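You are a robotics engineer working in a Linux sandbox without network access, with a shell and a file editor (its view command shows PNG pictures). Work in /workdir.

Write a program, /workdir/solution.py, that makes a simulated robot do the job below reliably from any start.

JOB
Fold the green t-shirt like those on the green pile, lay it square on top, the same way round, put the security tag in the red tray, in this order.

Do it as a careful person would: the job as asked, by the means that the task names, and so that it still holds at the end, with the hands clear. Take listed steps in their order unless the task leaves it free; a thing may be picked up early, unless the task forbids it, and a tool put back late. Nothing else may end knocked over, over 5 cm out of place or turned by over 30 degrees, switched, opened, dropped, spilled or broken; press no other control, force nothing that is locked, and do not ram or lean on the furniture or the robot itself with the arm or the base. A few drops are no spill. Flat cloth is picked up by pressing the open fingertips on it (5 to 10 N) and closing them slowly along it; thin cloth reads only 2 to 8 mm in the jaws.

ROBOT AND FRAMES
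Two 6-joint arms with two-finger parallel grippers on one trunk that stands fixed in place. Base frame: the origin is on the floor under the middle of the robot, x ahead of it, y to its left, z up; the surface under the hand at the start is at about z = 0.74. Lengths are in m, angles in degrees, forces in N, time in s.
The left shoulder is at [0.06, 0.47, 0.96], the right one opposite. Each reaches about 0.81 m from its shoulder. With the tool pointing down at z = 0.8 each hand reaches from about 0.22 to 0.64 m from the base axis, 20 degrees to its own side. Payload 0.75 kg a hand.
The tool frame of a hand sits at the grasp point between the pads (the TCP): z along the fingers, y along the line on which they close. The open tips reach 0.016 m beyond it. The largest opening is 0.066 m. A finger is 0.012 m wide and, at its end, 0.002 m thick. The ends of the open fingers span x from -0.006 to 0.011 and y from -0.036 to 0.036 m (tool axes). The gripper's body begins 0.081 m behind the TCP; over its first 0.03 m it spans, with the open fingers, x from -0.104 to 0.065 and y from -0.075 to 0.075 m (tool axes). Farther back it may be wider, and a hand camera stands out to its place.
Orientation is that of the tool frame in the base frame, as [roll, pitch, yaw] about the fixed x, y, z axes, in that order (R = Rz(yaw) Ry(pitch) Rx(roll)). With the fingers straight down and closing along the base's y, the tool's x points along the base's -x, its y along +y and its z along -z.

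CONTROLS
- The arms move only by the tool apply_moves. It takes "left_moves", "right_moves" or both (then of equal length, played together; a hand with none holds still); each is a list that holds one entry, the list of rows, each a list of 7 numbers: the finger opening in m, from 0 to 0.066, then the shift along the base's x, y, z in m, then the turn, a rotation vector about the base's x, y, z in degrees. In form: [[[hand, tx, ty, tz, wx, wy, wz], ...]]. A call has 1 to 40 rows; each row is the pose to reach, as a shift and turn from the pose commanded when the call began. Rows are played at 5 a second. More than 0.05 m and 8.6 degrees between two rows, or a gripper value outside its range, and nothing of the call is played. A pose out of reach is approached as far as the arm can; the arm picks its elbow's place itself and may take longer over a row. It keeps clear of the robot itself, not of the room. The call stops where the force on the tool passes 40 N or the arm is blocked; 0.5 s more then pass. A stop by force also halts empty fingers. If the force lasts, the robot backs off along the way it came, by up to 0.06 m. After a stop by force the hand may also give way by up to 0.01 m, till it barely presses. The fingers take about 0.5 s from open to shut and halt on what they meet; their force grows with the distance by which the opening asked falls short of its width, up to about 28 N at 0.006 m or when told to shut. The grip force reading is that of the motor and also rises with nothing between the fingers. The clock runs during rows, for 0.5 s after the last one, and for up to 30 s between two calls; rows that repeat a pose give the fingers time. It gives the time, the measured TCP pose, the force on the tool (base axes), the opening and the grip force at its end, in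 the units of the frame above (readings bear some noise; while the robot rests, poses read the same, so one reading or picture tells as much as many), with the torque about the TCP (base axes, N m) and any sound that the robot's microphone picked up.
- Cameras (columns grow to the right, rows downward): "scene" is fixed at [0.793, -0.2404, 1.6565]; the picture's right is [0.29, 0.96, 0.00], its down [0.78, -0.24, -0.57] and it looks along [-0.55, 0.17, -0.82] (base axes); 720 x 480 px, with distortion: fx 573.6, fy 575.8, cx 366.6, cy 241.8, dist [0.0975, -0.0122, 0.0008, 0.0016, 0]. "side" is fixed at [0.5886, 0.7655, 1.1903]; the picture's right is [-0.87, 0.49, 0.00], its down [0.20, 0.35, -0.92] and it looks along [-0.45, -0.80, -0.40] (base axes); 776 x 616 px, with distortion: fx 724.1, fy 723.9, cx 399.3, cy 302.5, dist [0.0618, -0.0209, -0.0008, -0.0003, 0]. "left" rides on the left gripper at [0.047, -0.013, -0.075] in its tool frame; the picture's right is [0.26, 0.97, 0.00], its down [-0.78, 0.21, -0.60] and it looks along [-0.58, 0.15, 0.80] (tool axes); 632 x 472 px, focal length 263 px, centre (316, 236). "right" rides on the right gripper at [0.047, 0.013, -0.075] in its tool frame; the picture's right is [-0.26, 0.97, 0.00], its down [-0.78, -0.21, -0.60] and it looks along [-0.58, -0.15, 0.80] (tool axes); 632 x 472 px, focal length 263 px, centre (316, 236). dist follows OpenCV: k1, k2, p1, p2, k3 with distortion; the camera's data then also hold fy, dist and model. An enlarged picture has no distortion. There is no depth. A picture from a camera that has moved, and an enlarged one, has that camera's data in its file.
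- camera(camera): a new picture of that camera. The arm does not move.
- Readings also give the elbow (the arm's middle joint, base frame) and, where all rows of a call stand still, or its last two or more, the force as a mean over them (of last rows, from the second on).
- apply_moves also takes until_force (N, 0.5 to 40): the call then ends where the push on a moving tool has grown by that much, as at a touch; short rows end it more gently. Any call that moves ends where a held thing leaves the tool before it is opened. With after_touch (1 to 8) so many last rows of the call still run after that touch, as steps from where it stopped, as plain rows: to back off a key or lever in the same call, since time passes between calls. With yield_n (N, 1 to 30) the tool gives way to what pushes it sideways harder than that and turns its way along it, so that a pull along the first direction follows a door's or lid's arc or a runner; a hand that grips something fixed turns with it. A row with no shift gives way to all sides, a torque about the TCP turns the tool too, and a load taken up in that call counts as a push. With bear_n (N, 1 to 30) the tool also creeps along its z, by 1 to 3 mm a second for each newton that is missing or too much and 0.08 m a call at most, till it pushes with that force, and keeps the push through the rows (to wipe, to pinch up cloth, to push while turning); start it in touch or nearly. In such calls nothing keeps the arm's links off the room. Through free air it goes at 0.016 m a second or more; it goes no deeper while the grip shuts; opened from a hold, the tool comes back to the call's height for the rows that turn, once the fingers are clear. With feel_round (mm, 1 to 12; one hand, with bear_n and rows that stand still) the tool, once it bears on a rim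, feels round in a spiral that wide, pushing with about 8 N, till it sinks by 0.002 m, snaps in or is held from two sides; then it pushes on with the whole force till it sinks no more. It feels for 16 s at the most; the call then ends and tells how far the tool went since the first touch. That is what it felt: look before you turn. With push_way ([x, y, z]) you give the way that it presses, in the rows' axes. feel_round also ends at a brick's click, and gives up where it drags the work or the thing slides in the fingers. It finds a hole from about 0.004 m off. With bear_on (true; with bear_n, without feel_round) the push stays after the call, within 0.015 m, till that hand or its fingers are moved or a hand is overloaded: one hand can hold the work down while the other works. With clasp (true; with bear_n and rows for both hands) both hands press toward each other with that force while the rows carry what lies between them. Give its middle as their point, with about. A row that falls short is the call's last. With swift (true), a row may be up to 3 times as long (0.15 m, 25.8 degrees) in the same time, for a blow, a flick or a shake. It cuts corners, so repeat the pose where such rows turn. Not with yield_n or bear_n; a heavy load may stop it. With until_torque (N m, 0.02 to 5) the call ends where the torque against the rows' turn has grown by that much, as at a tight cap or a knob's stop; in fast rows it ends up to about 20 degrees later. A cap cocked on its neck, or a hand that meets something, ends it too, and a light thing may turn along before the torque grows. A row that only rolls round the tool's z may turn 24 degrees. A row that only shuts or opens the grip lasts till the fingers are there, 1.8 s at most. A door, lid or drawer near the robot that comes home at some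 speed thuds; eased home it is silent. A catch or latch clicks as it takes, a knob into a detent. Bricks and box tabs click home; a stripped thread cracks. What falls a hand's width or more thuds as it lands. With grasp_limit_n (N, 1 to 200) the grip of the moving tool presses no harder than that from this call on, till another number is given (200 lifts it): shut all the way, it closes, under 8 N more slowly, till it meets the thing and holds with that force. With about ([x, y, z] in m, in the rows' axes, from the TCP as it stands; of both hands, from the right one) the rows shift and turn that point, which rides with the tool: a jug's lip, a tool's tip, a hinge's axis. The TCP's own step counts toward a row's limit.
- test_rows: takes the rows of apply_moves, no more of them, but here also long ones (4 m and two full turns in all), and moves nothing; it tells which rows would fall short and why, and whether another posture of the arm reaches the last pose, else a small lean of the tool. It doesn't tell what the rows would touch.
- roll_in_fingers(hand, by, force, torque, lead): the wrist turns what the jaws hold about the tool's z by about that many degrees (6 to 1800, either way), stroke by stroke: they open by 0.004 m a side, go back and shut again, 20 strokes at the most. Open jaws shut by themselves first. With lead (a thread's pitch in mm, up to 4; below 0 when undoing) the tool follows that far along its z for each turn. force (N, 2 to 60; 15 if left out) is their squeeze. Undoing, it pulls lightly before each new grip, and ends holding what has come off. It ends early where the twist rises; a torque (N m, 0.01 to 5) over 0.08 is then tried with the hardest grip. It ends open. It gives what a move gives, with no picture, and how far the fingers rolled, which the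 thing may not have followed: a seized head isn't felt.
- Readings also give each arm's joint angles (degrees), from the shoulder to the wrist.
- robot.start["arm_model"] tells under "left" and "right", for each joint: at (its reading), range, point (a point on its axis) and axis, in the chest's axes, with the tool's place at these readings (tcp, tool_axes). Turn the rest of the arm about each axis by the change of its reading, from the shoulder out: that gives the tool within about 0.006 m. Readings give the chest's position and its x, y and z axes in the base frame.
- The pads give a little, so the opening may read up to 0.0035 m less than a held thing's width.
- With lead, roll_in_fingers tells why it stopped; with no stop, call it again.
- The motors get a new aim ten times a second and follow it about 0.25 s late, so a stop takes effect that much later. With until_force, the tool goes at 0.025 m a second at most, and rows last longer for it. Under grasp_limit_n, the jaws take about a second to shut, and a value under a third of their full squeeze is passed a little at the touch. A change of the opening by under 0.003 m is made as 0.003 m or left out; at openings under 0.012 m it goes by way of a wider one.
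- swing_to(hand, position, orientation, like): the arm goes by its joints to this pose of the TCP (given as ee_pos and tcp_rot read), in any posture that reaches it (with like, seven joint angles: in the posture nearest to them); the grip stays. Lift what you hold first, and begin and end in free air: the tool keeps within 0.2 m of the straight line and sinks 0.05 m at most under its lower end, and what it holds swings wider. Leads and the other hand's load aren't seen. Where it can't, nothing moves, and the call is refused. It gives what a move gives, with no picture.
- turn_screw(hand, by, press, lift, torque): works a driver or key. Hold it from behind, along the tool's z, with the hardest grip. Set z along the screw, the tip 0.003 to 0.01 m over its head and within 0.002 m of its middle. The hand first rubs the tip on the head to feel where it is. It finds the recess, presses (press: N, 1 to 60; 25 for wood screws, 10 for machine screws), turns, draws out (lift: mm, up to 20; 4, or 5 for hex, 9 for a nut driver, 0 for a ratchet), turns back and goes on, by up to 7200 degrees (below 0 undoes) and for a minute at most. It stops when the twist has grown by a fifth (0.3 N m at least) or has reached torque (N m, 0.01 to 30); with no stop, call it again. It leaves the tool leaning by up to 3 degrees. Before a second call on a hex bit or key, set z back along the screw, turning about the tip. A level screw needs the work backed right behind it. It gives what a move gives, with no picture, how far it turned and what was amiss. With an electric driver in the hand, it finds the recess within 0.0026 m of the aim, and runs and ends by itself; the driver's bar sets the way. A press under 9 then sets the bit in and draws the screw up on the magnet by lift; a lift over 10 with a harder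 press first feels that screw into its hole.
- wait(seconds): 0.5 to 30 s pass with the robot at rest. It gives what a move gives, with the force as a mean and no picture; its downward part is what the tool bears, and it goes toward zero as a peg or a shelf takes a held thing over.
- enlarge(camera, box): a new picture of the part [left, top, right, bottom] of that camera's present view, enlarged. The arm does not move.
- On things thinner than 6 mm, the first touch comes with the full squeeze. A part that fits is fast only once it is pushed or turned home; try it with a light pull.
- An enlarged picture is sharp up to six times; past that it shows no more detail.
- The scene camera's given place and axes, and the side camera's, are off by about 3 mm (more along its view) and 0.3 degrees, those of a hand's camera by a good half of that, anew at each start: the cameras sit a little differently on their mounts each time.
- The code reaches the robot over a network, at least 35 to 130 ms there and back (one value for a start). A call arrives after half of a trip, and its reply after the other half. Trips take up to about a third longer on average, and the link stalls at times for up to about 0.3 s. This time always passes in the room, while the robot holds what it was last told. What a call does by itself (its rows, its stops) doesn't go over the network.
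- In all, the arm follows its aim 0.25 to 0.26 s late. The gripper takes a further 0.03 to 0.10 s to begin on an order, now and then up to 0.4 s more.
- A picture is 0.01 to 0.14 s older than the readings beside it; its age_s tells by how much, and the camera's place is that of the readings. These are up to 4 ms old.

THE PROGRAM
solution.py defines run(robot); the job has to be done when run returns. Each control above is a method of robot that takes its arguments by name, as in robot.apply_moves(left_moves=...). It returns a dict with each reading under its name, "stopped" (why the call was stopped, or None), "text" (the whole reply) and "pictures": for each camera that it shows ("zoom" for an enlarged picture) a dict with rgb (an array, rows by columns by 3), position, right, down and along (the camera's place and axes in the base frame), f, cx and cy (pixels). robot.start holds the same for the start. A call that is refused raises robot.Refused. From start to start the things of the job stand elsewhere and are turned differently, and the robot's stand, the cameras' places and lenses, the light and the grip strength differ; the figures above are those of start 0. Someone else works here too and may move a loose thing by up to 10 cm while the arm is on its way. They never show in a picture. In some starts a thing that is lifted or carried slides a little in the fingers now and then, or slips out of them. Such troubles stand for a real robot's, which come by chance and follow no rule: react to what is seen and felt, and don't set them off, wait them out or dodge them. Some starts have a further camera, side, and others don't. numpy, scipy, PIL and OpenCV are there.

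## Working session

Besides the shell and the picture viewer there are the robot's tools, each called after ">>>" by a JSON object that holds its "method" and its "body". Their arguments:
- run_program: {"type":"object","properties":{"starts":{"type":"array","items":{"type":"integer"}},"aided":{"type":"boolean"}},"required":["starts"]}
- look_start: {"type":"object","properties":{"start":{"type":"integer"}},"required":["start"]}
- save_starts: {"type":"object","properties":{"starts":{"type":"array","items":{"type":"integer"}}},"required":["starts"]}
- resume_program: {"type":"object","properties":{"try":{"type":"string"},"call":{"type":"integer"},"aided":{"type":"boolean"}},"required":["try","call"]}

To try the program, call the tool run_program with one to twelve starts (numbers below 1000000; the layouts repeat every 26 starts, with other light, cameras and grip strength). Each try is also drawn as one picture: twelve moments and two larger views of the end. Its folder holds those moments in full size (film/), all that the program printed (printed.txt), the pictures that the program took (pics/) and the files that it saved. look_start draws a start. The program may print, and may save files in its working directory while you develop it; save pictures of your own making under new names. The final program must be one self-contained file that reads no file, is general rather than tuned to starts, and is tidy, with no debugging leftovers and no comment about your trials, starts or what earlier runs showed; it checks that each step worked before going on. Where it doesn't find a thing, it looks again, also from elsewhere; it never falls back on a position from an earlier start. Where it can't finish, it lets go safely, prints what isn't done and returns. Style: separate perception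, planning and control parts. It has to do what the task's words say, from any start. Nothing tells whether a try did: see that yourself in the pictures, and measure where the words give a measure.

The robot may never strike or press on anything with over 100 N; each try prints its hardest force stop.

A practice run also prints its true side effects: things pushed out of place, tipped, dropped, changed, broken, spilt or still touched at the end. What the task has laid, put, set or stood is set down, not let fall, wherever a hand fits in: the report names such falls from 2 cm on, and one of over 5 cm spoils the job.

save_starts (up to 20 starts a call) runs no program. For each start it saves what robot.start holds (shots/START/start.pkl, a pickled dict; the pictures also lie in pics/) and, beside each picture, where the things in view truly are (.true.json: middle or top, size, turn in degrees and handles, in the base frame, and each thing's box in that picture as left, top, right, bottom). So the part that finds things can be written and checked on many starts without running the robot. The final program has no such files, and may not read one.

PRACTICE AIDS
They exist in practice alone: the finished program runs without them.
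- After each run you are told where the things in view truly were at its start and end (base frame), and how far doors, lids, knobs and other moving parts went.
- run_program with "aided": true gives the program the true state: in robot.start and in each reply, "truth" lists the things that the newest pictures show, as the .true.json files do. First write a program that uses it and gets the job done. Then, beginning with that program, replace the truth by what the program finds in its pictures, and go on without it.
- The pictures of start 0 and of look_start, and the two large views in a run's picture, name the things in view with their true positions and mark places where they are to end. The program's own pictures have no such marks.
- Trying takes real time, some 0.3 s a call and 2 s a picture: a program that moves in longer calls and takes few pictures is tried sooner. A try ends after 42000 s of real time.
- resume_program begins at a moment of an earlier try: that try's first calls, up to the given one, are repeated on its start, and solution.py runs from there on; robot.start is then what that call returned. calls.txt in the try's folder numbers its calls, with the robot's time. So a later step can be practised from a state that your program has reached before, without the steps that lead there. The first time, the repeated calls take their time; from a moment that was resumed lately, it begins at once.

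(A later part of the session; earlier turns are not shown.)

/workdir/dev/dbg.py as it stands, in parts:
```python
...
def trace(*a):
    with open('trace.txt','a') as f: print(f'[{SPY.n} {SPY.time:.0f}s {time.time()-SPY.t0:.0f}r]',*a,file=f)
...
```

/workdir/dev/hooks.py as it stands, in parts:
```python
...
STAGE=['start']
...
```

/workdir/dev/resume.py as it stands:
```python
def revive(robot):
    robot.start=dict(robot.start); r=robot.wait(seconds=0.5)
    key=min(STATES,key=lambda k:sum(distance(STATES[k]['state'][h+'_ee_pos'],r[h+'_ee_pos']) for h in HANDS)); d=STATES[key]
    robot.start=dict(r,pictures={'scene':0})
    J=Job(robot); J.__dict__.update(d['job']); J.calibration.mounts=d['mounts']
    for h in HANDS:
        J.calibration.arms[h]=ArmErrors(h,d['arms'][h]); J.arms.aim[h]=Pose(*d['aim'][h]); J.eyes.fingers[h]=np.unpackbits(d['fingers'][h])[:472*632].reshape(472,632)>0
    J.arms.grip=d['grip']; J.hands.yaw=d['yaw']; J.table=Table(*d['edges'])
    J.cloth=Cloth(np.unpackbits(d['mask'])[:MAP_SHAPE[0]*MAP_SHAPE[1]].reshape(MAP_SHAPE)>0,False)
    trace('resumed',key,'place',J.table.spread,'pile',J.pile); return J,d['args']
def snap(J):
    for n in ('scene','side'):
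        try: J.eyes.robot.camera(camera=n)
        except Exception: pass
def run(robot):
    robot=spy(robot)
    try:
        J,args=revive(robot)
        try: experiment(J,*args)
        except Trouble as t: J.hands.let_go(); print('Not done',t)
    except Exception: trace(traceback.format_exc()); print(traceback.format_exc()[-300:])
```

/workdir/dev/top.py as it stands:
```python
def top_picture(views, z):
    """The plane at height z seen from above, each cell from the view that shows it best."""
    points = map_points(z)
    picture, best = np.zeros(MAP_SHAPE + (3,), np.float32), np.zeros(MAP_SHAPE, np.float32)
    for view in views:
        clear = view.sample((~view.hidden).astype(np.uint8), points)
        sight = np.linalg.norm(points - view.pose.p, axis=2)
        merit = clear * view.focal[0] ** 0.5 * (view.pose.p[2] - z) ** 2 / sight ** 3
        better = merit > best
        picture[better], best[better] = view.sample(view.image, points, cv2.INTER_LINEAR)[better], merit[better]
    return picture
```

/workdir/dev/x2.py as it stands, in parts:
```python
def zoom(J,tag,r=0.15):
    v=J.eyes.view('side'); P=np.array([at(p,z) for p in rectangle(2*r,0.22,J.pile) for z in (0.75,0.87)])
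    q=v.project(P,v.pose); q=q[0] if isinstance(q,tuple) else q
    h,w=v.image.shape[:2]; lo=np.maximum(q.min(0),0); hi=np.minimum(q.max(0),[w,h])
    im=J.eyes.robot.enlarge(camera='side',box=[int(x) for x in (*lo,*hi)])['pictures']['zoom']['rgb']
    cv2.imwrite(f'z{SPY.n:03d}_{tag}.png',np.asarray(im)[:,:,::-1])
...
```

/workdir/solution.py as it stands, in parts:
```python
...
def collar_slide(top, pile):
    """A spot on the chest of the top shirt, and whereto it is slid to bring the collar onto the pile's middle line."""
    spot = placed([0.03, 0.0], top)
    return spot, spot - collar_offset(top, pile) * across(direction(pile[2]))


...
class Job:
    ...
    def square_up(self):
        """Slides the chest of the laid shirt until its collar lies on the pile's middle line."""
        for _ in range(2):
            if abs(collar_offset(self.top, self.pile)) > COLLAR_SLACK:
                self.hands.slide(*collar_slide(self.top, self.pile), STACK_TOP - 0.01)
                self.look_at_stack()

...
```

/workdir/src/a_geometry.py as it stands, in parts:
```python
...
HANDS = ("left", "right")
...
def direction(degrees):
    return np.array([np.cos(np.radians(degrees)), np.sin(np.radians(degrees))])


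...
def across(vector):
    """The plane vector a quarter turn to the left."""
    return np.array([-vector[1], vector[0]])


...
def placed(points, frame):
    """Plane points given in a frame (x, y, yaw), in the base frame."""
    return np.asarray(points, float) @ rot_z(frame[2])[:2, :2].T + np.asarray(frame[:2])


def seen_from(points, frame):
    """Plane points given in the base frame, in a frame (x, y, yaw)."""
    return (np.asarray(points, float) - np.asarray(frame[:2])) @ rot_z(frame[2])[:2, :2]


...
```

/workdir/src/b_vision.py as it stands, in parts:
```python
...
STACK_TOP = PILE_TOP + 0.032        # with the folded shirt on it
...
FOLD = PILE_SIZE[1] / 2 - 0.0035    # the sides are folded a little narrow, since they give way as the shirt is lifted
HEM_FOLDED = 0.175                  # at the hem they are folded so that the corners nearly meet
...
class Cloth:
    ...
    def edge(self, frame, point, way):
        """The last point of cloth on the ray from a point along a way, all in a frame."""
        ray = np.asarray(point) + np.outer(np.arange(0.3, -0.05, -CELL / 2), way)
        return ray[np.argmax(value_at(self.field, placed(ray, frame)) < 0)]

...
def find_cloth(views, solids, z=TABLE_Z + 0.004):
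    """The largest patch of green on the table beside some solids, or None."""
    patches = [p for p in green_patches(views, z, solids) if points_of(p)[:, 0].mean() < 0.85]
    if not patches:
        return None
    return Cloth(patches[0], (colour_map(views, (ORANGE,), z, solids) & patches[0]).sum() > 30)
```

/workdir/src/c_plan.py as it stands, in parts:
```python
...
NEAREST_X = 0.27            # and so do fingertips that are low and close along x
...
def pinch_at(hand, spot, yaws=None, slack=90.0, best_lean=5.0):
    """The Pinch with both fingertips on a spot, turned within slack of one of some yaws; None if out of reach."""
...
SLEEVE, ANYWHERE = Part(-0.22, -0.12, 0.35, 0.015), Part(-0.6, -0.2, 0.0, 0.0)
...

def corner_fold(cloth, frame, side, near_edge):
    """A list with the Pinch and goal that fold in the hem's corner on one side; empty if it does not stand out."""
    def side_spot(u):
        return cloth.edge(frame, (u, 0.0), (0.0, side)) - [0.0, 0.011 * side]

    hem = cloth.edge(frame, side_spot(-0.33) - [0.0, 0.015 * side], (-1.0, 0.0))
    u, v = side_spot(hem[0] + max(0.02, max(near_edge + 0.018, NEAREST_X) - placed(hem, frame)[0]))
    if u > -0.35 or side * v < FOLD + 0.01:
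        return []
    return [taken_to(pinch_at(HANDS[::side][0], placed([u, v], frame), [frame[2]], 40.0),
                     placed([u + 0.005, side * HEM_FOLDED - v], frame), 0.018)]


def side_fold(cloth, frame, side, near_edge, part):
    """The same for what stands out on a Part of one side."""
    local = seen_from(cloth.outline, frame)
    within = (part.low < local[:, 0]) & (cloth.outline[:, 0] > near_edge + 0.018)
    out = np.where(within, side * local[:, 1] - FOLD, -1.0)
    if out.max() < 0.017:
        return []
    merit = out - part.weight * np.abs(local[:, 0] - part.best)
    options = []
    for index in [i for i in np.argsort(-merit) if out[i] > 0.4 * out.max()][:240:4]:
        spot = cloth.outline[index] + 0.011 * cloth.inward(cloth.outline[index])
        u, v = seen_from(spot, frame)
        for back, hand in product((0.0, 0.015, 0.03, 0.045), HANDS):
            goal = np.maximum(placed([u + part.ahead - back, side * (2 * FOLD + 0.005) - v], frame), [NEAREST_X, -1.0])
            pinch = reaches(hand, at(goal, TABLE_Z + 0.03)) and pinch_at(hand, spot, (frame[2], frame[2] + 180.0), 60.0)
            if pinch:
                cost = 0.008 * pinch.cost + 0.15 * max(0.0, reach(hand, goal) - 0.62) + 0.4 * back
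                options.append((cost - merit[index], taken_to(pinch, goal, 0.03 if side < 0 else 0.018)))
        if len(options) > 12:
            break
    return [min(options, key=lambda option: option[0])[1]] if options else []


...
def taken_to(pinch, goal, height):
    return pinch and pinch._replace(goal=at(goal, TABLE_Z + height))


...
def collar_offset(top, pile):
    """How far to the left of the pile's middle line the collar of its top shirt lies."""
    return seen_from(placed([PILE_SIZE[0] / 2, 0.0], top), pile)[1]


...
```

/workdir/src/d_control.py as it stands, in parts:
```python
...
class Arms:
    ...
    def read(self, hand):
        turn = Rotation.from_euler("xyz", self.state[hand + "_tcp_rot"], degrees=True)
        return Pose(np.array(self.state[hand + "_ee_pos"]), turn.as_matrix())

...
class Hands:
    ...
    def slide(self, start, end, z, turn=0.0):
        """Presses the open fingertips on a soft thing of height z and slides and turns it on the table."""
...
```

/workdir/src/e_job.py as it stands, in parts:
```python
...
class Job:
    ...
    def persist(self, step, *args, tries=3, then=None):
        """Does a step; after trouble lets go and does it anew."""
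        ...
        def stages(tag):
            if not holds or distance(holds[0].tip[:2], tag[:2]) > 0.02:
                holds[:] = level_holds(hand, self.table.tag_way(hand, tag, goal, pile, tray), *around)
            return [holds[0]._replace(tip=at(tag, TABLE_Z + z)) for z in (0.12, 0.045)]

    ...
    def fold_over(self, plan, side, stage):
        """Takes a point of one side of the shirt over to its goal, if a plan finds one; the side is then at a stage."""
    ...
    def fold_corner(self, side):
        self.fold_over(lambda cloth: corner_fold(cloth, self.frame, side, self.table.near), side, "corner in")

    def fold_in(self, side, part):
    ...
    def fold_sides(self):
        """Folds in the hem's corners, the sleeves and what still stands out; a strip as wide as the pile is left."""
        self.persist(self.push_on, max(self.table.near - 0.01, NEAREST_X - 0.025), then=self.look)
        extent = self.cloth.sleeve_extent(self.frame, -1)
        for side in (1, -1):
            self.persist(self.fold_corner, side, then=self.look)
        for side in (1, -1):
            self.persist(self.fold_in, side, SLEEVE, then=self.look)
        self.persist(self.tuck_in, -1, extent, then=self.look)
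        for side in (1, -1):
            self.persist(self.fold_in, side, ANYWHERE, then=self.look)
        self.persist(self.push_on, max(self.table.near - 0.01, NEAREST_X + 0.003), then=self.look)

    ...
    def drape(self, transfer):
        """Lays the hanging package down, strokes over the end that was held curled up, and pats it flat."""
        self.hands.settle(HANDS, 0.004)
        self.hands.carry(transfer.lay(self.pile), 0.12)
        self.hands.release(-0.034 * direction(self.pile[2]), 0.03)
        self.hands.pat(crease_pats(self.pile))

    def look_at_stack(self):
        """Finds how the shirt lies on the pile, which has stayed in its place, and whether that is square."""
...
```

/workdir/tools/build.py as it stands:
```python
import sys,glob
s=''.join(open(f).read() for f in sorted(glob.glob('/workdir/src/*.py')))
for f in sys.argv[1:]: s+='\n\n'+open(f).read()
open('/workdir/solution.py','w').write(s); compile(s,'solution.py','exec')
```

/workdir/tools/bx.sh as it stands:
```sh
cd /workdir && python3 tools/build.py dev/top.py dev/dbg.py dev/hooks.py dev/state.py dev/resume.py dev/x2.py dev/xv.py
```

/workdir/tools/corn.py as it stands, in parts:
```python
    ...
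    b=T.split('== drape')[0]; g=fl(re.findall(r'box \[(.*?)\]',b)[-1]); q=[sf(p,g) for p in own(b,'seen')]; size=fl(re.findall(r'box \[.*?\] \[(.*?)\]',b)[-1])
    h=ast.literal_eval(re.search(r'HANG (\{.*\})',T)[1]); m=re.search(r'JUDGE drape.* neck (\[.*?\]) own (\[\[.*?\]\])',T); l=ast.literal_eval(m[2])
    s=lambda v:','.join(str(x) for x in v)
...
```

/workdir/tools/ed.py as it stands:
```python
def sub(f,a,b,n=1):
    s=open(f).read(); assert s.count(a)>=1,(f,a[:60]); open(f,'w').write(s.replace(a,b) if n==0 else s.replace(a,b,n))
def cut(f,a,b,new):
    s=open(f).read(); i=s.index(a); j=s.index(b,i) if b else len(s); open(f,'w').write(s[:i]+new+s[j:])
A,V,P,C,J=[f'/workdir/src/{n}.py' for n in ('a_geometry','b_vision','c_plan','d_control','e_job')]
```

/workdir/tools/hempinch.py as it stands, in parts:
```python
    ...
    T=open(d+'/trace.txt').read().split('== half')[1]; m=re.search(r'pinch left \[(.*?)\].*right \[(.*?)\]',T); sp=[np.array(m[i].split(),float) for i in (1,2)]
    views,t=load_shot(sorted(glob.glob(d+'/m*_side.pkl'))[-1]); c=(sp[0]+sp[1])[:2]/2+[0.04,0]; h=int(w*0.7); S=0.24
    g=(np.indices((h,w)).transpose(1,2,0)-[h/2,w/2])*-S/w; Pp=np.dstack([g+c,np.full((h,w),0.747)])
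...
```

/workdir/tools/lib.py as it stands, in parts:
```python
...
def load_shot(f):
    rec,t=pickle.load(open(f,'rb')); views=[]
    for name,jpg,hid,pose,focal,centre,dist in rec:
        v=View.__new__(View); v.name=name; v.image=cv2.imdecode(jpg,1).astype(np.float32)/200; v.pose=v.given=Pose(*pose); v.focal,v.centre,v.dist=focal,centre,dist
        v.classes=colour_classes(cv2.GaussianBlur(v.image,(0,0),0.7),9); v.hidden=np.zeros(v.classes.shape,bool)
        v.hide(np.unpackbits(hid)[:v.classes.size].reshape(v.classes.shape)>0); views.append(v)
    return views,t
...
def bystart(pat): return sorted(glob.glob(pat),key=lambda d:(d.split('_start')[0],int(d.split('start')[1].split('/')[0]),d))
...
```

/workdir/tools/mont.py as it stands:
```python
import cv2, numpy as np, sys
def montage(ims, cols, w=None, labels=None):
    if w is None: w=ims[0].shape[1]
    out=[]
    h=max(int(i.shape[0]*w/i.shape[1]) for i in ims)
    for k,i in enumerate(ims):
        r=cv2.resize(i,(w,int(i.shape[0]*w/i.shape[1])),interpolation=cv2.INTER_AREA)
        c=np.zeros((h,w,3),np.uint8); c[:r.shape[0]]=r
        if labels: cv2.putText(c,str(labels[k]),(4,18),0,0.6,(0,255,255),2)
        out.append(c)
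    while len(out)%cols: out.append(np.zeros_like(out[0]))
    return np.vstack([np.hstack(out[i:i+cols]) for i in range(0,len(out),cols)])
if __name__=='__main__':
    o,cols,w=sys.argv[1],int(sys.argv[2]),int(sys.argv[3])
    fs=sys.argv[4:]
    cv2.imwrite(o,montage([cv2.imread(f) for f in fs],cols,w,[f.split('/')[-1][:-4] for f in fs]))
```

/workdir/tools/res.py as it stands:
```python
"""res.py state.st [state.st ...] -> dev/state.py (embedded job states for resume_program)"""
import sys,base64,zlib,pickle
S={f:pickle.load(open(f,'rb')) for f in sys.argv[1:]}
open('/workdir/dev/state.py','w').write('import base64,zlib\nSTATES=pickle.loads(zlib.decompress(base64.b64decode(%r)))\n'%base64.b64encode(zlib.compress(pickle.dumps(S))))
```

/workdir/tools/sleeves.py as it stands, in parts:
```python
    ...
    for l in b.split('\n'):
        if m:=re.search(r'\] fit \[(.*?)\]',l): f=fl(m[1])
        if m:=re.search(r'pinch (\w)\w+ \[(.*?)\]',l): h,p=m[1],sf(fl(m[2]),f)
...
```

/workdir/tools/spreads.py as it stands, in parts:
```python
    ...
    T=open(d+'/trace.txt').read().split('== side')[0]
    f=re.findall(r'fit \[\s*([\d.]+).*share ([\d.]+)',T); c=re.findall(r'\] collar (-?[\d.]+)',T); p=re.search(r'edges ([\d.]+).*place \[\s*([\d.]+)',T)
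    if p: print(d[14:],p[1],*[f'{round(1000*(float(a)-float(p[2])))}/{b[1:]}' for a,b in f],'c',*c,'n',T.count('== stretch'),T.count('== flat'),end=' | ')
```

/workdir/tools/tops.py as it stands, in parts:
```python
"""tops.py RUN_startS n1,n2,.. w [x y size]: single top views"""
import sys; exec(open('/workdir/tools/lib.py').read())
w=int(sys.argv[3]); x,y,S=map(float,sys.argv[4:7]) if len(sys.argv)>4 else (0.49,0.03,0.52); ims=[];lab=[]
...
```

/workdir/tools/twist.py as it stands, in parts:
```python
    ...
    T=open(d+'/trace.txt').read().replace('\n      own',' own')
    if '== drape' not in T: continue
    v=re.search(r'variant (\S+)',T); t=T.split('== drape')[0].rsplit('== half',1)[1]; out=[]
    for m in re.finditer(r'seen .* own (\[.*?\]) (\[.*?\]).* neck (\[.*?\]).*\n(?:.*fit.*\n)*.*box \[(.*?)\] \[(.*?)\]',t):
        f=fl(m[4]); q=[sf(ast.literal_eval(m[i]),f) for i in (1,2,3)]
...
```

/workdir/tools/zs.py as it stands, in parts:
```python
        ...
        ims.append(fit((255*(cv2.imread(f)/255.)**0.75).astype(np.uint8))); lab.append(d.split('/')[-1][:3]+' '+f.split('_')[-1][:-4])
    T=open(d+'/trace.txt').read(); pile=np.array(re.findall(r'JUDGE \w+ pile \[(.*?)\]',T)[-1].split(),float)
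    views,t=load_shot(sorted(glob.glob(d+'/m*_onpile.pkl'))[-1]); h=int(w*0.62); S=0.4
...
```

View /workdir/view/a.png

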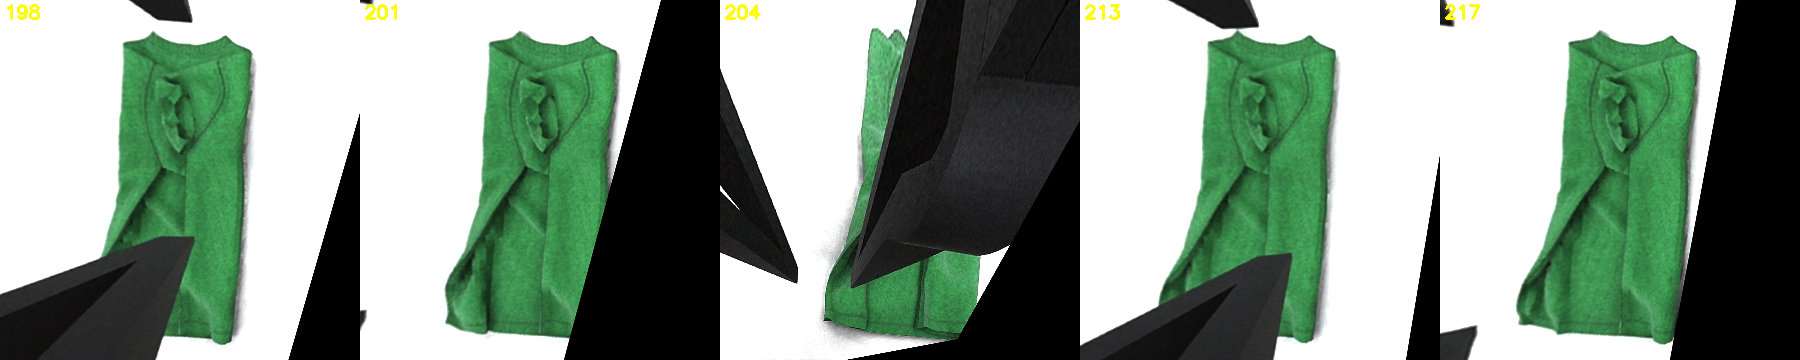

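```bash
cd /workdir && cat > /tmp/e4.py <<'EOF'
exec(open('/workdir/tools/ed.py').read())
cut(P,'def corner_fold','def side_fold','''def corner_spot(cloth, frame, side, near_edge):
    """The spot in a frame just inside the hem's corner on one side, or as near to it as can be pinched."""
    def side_spot(u):
        return cloth.edge(frame, (u, 0.0), (0.0, side)) - [0.0, 0.011 * side]

    hem = cloth.edge(frame, side_spot(-0.33) - [0.0, 0.015 * side], (-1.0, 0.0))
    return side_spot(hem[0] + max(0.02, max(near_edge + 0.018, NEAREST_X) - placed(hem, frame)[0]))


def corner_fold(cloth, frame, side, near_edge):
    """A list with the Pinch and goal that fold in the hem's corner on one side; empty if it does not stand out."""
    u, v = corner_spot(cloth, frame, side, near_edge)
    if u > -0.35 or side * v < FOLD or side * (v - cloth.edge(frame, (u, 0.0), (0.0, -side))[1]) < HEM_FOLDED:
        return []
    return [taken_to(pinch_at(HANDS[::side][0], placed([u, v], frame), [frame[2]], 40.0),
                     placed([u + 0.005, side * min(HEM_FOLDED - side * v, 0.04)], frame), 0.018)]


''')
sub(J,'''        self.fold_over(lambda cloth: corner_fold(cloth, self.frame, side, self.table.near), side, "corner in")
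''','''        stage = self.stages.get(side, "corner in")
        self.fold_over(lambda cloth: corner_fold(cloth, self.frame, side, self.table.near), side, stage)
''')
sub(J,'''        for side in (1, -1):
            self.persist(self.fold_in, side, ANYWHERE, then=self.look)
''','''        for side in (1, -1):
            self.persist(self.fold_corner, side, then=self.look)
            self.persist(self.fold_in, side, ANYWHERE, then=self.look)
''')
EOF
python3 /tmp/e4.py; cat > /tmp/h6.py <<'EOF'
import sys,re,ast; exec(open('/workdir/tools/lib.py').read())
X=[]
for d in bystart('/workdir/runs/032_*')+bystart('/workdir/runs/033_*'):
    T=open(d+'/trace.txt').read().replace('\n      own',' own')
    a=T.rsplit('== half',1)[0]; f=np.array(re.findall(r'\] fit \[(.*?)\]',a)[-1].split(),float); near=float(re.search(r'edges ([\d.]+)',T)[1])
    views,t=load_shot(sorted(glob.glob(d+'/m*_side.pkl'))[-1]); c=find_cloth(views,[])
    trig=[(s,corner_spot(c,f,s,near)) for s in (1,-1) if corner_fold(c,f,s,near)]
    if trig: print(d[-3:],'TRIG',trig)
    b,e=T.split('== drape')[:2]; g=np.array(re.findall(r'box \[(.*?)\]',b)[-1].split(),float)
    m=re.findall(r'\] seen.* neck (\[.*?\])',b)[-1]; n0=seen_from(ast.literal_eval(m)[:2],g)
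    m=re.search(r'pinched True l\[(.*?)\].* r\[(.*?)\]',e); l,r=[seen_from(np.array(m[i].split(),float)[:2],g) for i in (1,2)]
    m=re.findall(r'pinch left \[(.*?)\].* right \[(.*?)\]',e)[-1]; l2,r2=[seen_from(np.array(x.split(),float)[:2],g) for x in m]
    fin=ast.literal_eval(re.search(r'JUDGE drape.* neck (\[.*?\])',T)[1]); h=ast.literal_eval(re.search(r'HANG (\{.*\})',T)[1])
    X.append(np.r_[1000*np.r_[n0[1]-(l+r)[1]/2,(l2-r2)[0],(l-r)[0]-(l2-r2)[0]],h['hands'][0][2]-h['hands'][1][2],h['neck'][1],fin[1]])
X=np.array(X); print(np.round(X.T).astype(int)); A=np.c_[X[:,:3],np.ones(len(X))]
for k in (4,5):
    co=np.linalg.lstsq(A,X[:,k],rcond=None)[0]; print(co,X[:,k].std(),(X[:,k]-A@co).std())
EOF
python3 /tmp/h6.py
```

```text
[[ 10  -7  -2  15   1   3 -16  -2  -2  14   0  12  32  -3  -7  -8   3  -2  -9 -11  11  -6  13  -1]
 [  2  -9  -2  -2  -1  18  -4   4  -6 -11   3   0   6 -10   2   3  15  11   3  -2  10  10  -6  -1]
 [  2   8   5   6   6   6   7   5   5   4   5   3   2   6   5   7   2   3   2   3   5   3   6   2]
 [ -4 -13  -4  -6 -10  13  -7  -1 -14 -12   2  -4  -1 -13   0  -4   8   0  -1  -7   9   3 -10 -10]
 [ 12 -28   5  38 -11  13 -10 -18  -6  18   1  30  32 -20 -16  -8  10   4  -1 -20  13  -5   1 -21]
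 [  3 -16  19  46 -12   2  -7 -22 -13  21 -11  28  39  -5  -3  -8  -3  -5   6 -23  16 -12  14 -16]]
[ 1.291  0.544  0.137 -2.649] 17.394872727968497 10.010001484633372
[ 1.405 -0.111  0.878 -4.258] 18.197794432903738 11.380416443626867
```

```bash
cd /workdir && ls runs/033_start312/*square*; python3 tools/res.py runs/033_start312/s*_square_up.st && cat > dev/xv.py <<'EOF'
GAIN,SPOT,PART=2.0,0.03,0.85
def experiment(J):
    STAGE[0]='square'; off=collar_offset(J.top,J.pile); zoom(J,'before')
    spot=placed([SPOT,0.0],J.top)
    J.hands.slide(spot,spot-PART*off*across(direction(J.pile[2])),STACK_TOP-0.01,-GAIN*np.degrees(off/0.21))
    J.look_at_stack(); zoom(J,'laid')
    print(round(off,3),[l for l in open('trace.txt') if 'JUDGE' in l][-1].split('corners')[1])
EOF
sh tools/bx.sh
```

```text
runs/033_start312/s237_square_up.st
```

>>> {"method": "resume_program", "body": {"try": "033_start312", "call": 237, "aided": true}}

```text
start 312: the program ran to its end; ended at 403 s after 17 calls; force stops 0; side effects: gt pile was pushed out of place; picture: runs/041_start312/film.png
truly, at the start (base frame, m): green t-shirt middle [0.485, 0.009, 0.768], its own corners (two of the hem, then the upper outer ends) [[0.538, -0.048, 0.742], [0.448, -0.013, 0.741], [0.547, 0.069, 0.741], [0.531, 0.026, 0.777]], the middle of its top edge [0.521, 0.034, 0.769], 22% lying open; security tag middle [0.309, -0.449, 0.751], turned 12.0 degrees; red tray top [0.339, 0.314, 0.744], turned 105.0 degrees; folded green t-shirt middle [0.516, -0.397, 0.792], turned -78.0 degrees; folded green t-shirt middle [0.522, -0.399, 0.771], turned -77.0 degrees; red tray middle [0.339, 0.314, 0.755], turned -75.0 degrees; folded green t-shirt middle [0.527, -0.391, 0.75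], turned -79.0 degrees
truly, at the end (base frame, m): green t-shirt middle [0.388, -0.215, 0.817], its own corners (two of the hem, then the upper outer ends) [[0.441, -0.156, 0.815], [0.462, -0.254, 0.81], [0.415, -0.212, 0.821], [0.419, -0.17, 0.809]], the middle of its top edge [0.502, -0.183, 0.804], 27% lying open; security tag middle [0.289, -0.488, 0.751], turned 12.0 degrees; red tray top [0.334, 0.395, 0.744], turned 90.0 degrees; folded green t-shirt middle [0.412, -0.214, 0.792], turned -76.0 degrees; red tray middle [0.334, 0.395, 0.755], turned -90.0 degrees; folded green t-shirt middle [0.419, -0.217, 0.771], turned -75.0 degrees; folded green t-shirt middle [0.423, -0.208, 0.75], turned -78.0 degrees
0.032  [[-114, 83], [-120, -74], [78, -99], [116, 61]] neck [95, 8] own [[42, 49], [39, -51], [3, 1], [17, 41]] top 0.845 open 0.27
```

```bash
cd /workdir && sed -i 's/^GAIN.*/GAIN,SPOT,PART=0.0,0.03,1.0/' dev/xv.py && sh tools/bx.sh
```

```text
(no output)
```

>>> {"method": "resume_program", "body": {"try": "033_start312", "call": 237, "aided": true}}

```text
start 312: the program ran to its end; ended at 403 s after 17 calls; force stops 0; side effects: gt pile was pushed out of place; picture: runs/042_start312/film.png
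truly, at the start (base frame, m): green t-shirt middle [0.485, 0.009, 0.768], its own corners (two of the hem, then the upper outer ends) [[0.538, -0.048, 0.742], [0.448, -0.013, 0.741], [0.547, 0.069, 0.741], [0.531, 0.026, 0.777]], the middle of its top edge [0.521, 0.034, 0.769], 22% lying open; security tag middle [0.309, -0.449, 0.751], turned 12.0 degrees; red tray top [0.339, 0.314, 0.744], turned 105.0 degrees; folded green t-shirt middle [0.516, -0.397, 0.792], turned -78.0 degrees; folded green t-shirt middle [0.522, -0.399, 0.771], turned -77.0 degrees; red tray middle [0.339, 0.314, 0.755], turned -75.0 degrees; folded green t-shirt middle [0.527, -0.391, 0.75], turned -79.0 degrees
truly, at the end (base frame, m): green t-shirt middle [0.389, -0.219, 0.817], its own corners (two of the hem, then the upper outer ends) [[0.441, -0.157, 0.815], [0.465, -0.254, 0.809], [0.415, -0.217, 0.82], [0.417, -0.178, 0.807]], the middle of its top edge [0.5, -0.176, 0.804], 28% lying open; security tag middle [0.289, -0.488, 0.751], turned 12.0 degrees; red tray top [0.334, 0.395, 0.744], turned 90.0 degrees; folded green t-shirt middle [0.412, -0.214, 0.792], turned -76.0 degrees; red tray middle [0.334, 0.395, 0.755], turned -90.0 degrees; folded green t-shirt middle [0.419, -0.217, 0.771], turned -75.0 degrees; folded green t-shirt middle [0.423, -0.208, 0.75], turned -78.0 degrees
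0.032  [[-114, 78], [-122, -77], [81, -103], [110, 67]] neck [95, 16] own [[42, 48], [42, -52], [2, -4], [14, 34]] top 0.847 open 0.28
```

```bash
cd /workdir; python3 tools/zs.py 041,042 560
```

```text
(no output)
```

View /workdir/view/a.png

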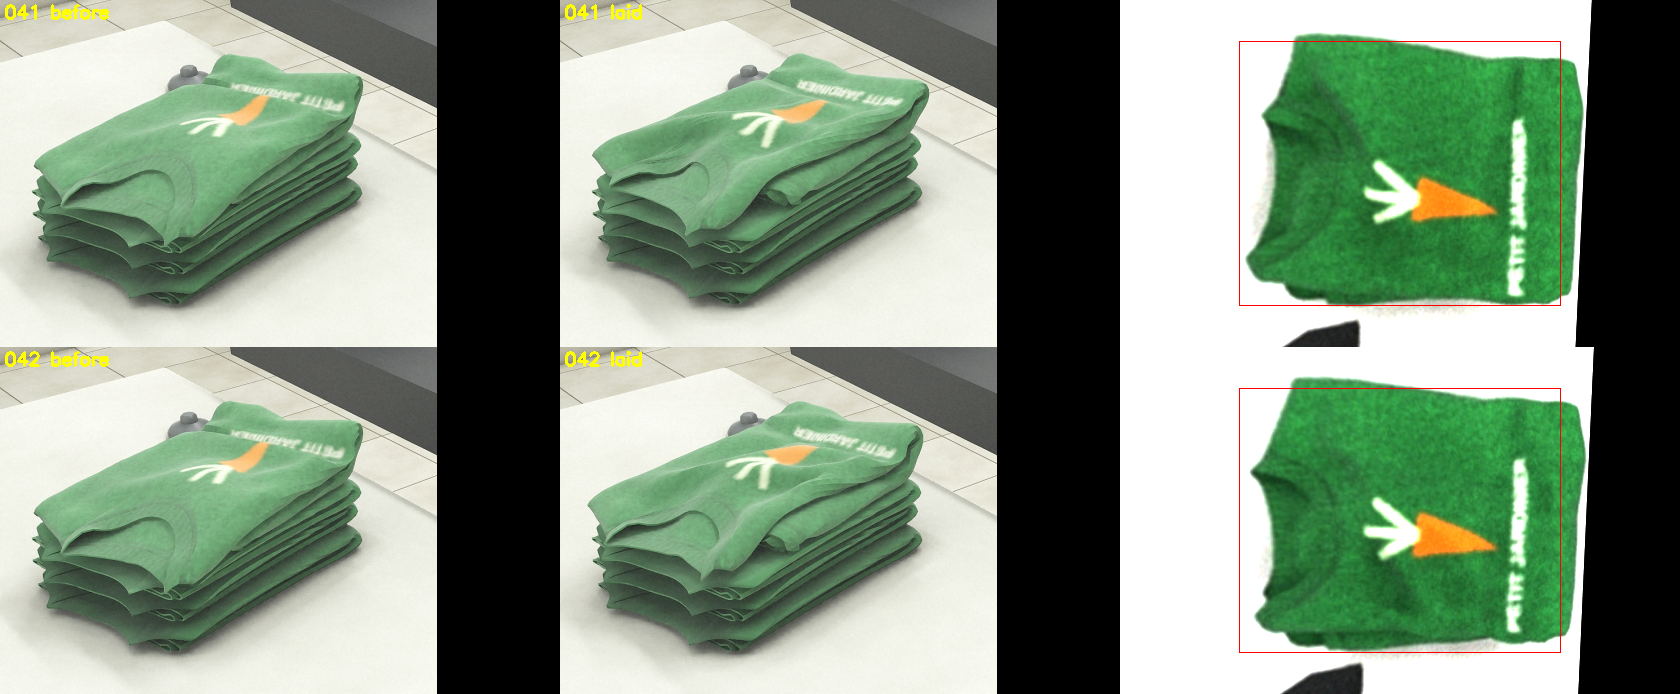

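```bash
cd /workdir && cat > /tmp/e5.py <<'EOF'
exec(open('/workdir/tools/ed.py').read())
sub(P,'''    """A spot on the chest of the top shirt, and whereto it is slid to bring the collar onto the pile's middle line."""
    spot = placed([0.03, 0.0], top)
    return spot, spot - collar_offset(top, pile) * across(direction(pile[2]))''','''    """Start, end, height and turn of the slide on the top shirt's chest that brings its collar to the middle."""
    spot, offset = placed([0.03, 0.0], top), collar_offset(top, pile)
    return spot, spot - 0.75 * offset * across(direction(pile[2])), STACK_TOP - 0.01, -400.0 * offset''')
sub(J,'self.hands.slide(*collar_slide(self.top, self.pile), STACK_TOP - 0.01)','self.hands.slide(*collar_slide(self.top, self.pile))')
EOF
python3 /tmp/e5.py; python3 tools/build.py dev/top.py dev/dbg.py dev/hooks.py; for s in 3 15; do python3 tools/mock.py $s 2>&1 | tail -2; done; python3 tools/build.py; awk 'length>120' solution.py; cat > tools/unused.py <<'EOF'
import ast,re,collections
s=open('/workdir/solution.py').read(); t=ast.parse(s); c=collections.Counter()
for n in ast.walk(t):
    if isinstance(n,ast.Name) and isinstance(n.ctx,ast.Load): c[n.id]+=1
    if isinstance(n,ast.Attribute) and isinstance(n.ctx,ast.Load): c[n.attr]+=1
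for n in ast.walk(t):
    if isinstance(n,(ast.FunctionDef,ast.ClassDef)) and not c[n.name] and n.name not in('run','__init__'): print('unused',n.name)
    if isinstance(n,ast.Name) and isinstance(n.ctx,ast.Store) and not c[n.id] and n.id!='_': print('unused',n.id)
    if isinstance(n,ast.alias) and not c[n.asname or n.name]: print('import',n.name)
    if isinstance(n,ast.FunctionDef):
        u={x.id for x in ast.walk(n) if isinstance(x,ast.Name) and isinstance(x.ctx,ast.Load)}
        for a in [a.arg for a in n.args.args]+[x.id for x in ast.walk(n) if isinstance(x,ast.Name) and isinstance(x.ctx,ast.Store)]:
            if a not in u and a not in('self','_'): print('local',n.name,a)
EOF
python3 tools/unused.py; grep -c "trace\|pickle\|truth" solution.py; head -16 solution.py
```

```text
ok 384.4000000000004
reach half right [ 0.57 -0.17  1.12] [(3, -3)]
ok 433.00000000000045
0
"""Fold the green t-shirt, lay it on the green pile, put the security tag in the red tray."""
import re
from collections import namedtuple
from itertools import product

import cv2
import numpy as np
from scipy import ndimage
from scipy.optimize import least_squares
from scipy.spatial.transform import Rotation

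# ======================================================================
# Geometry and kinematics
# ======================================================================

HANDS = ("left", "right")
```

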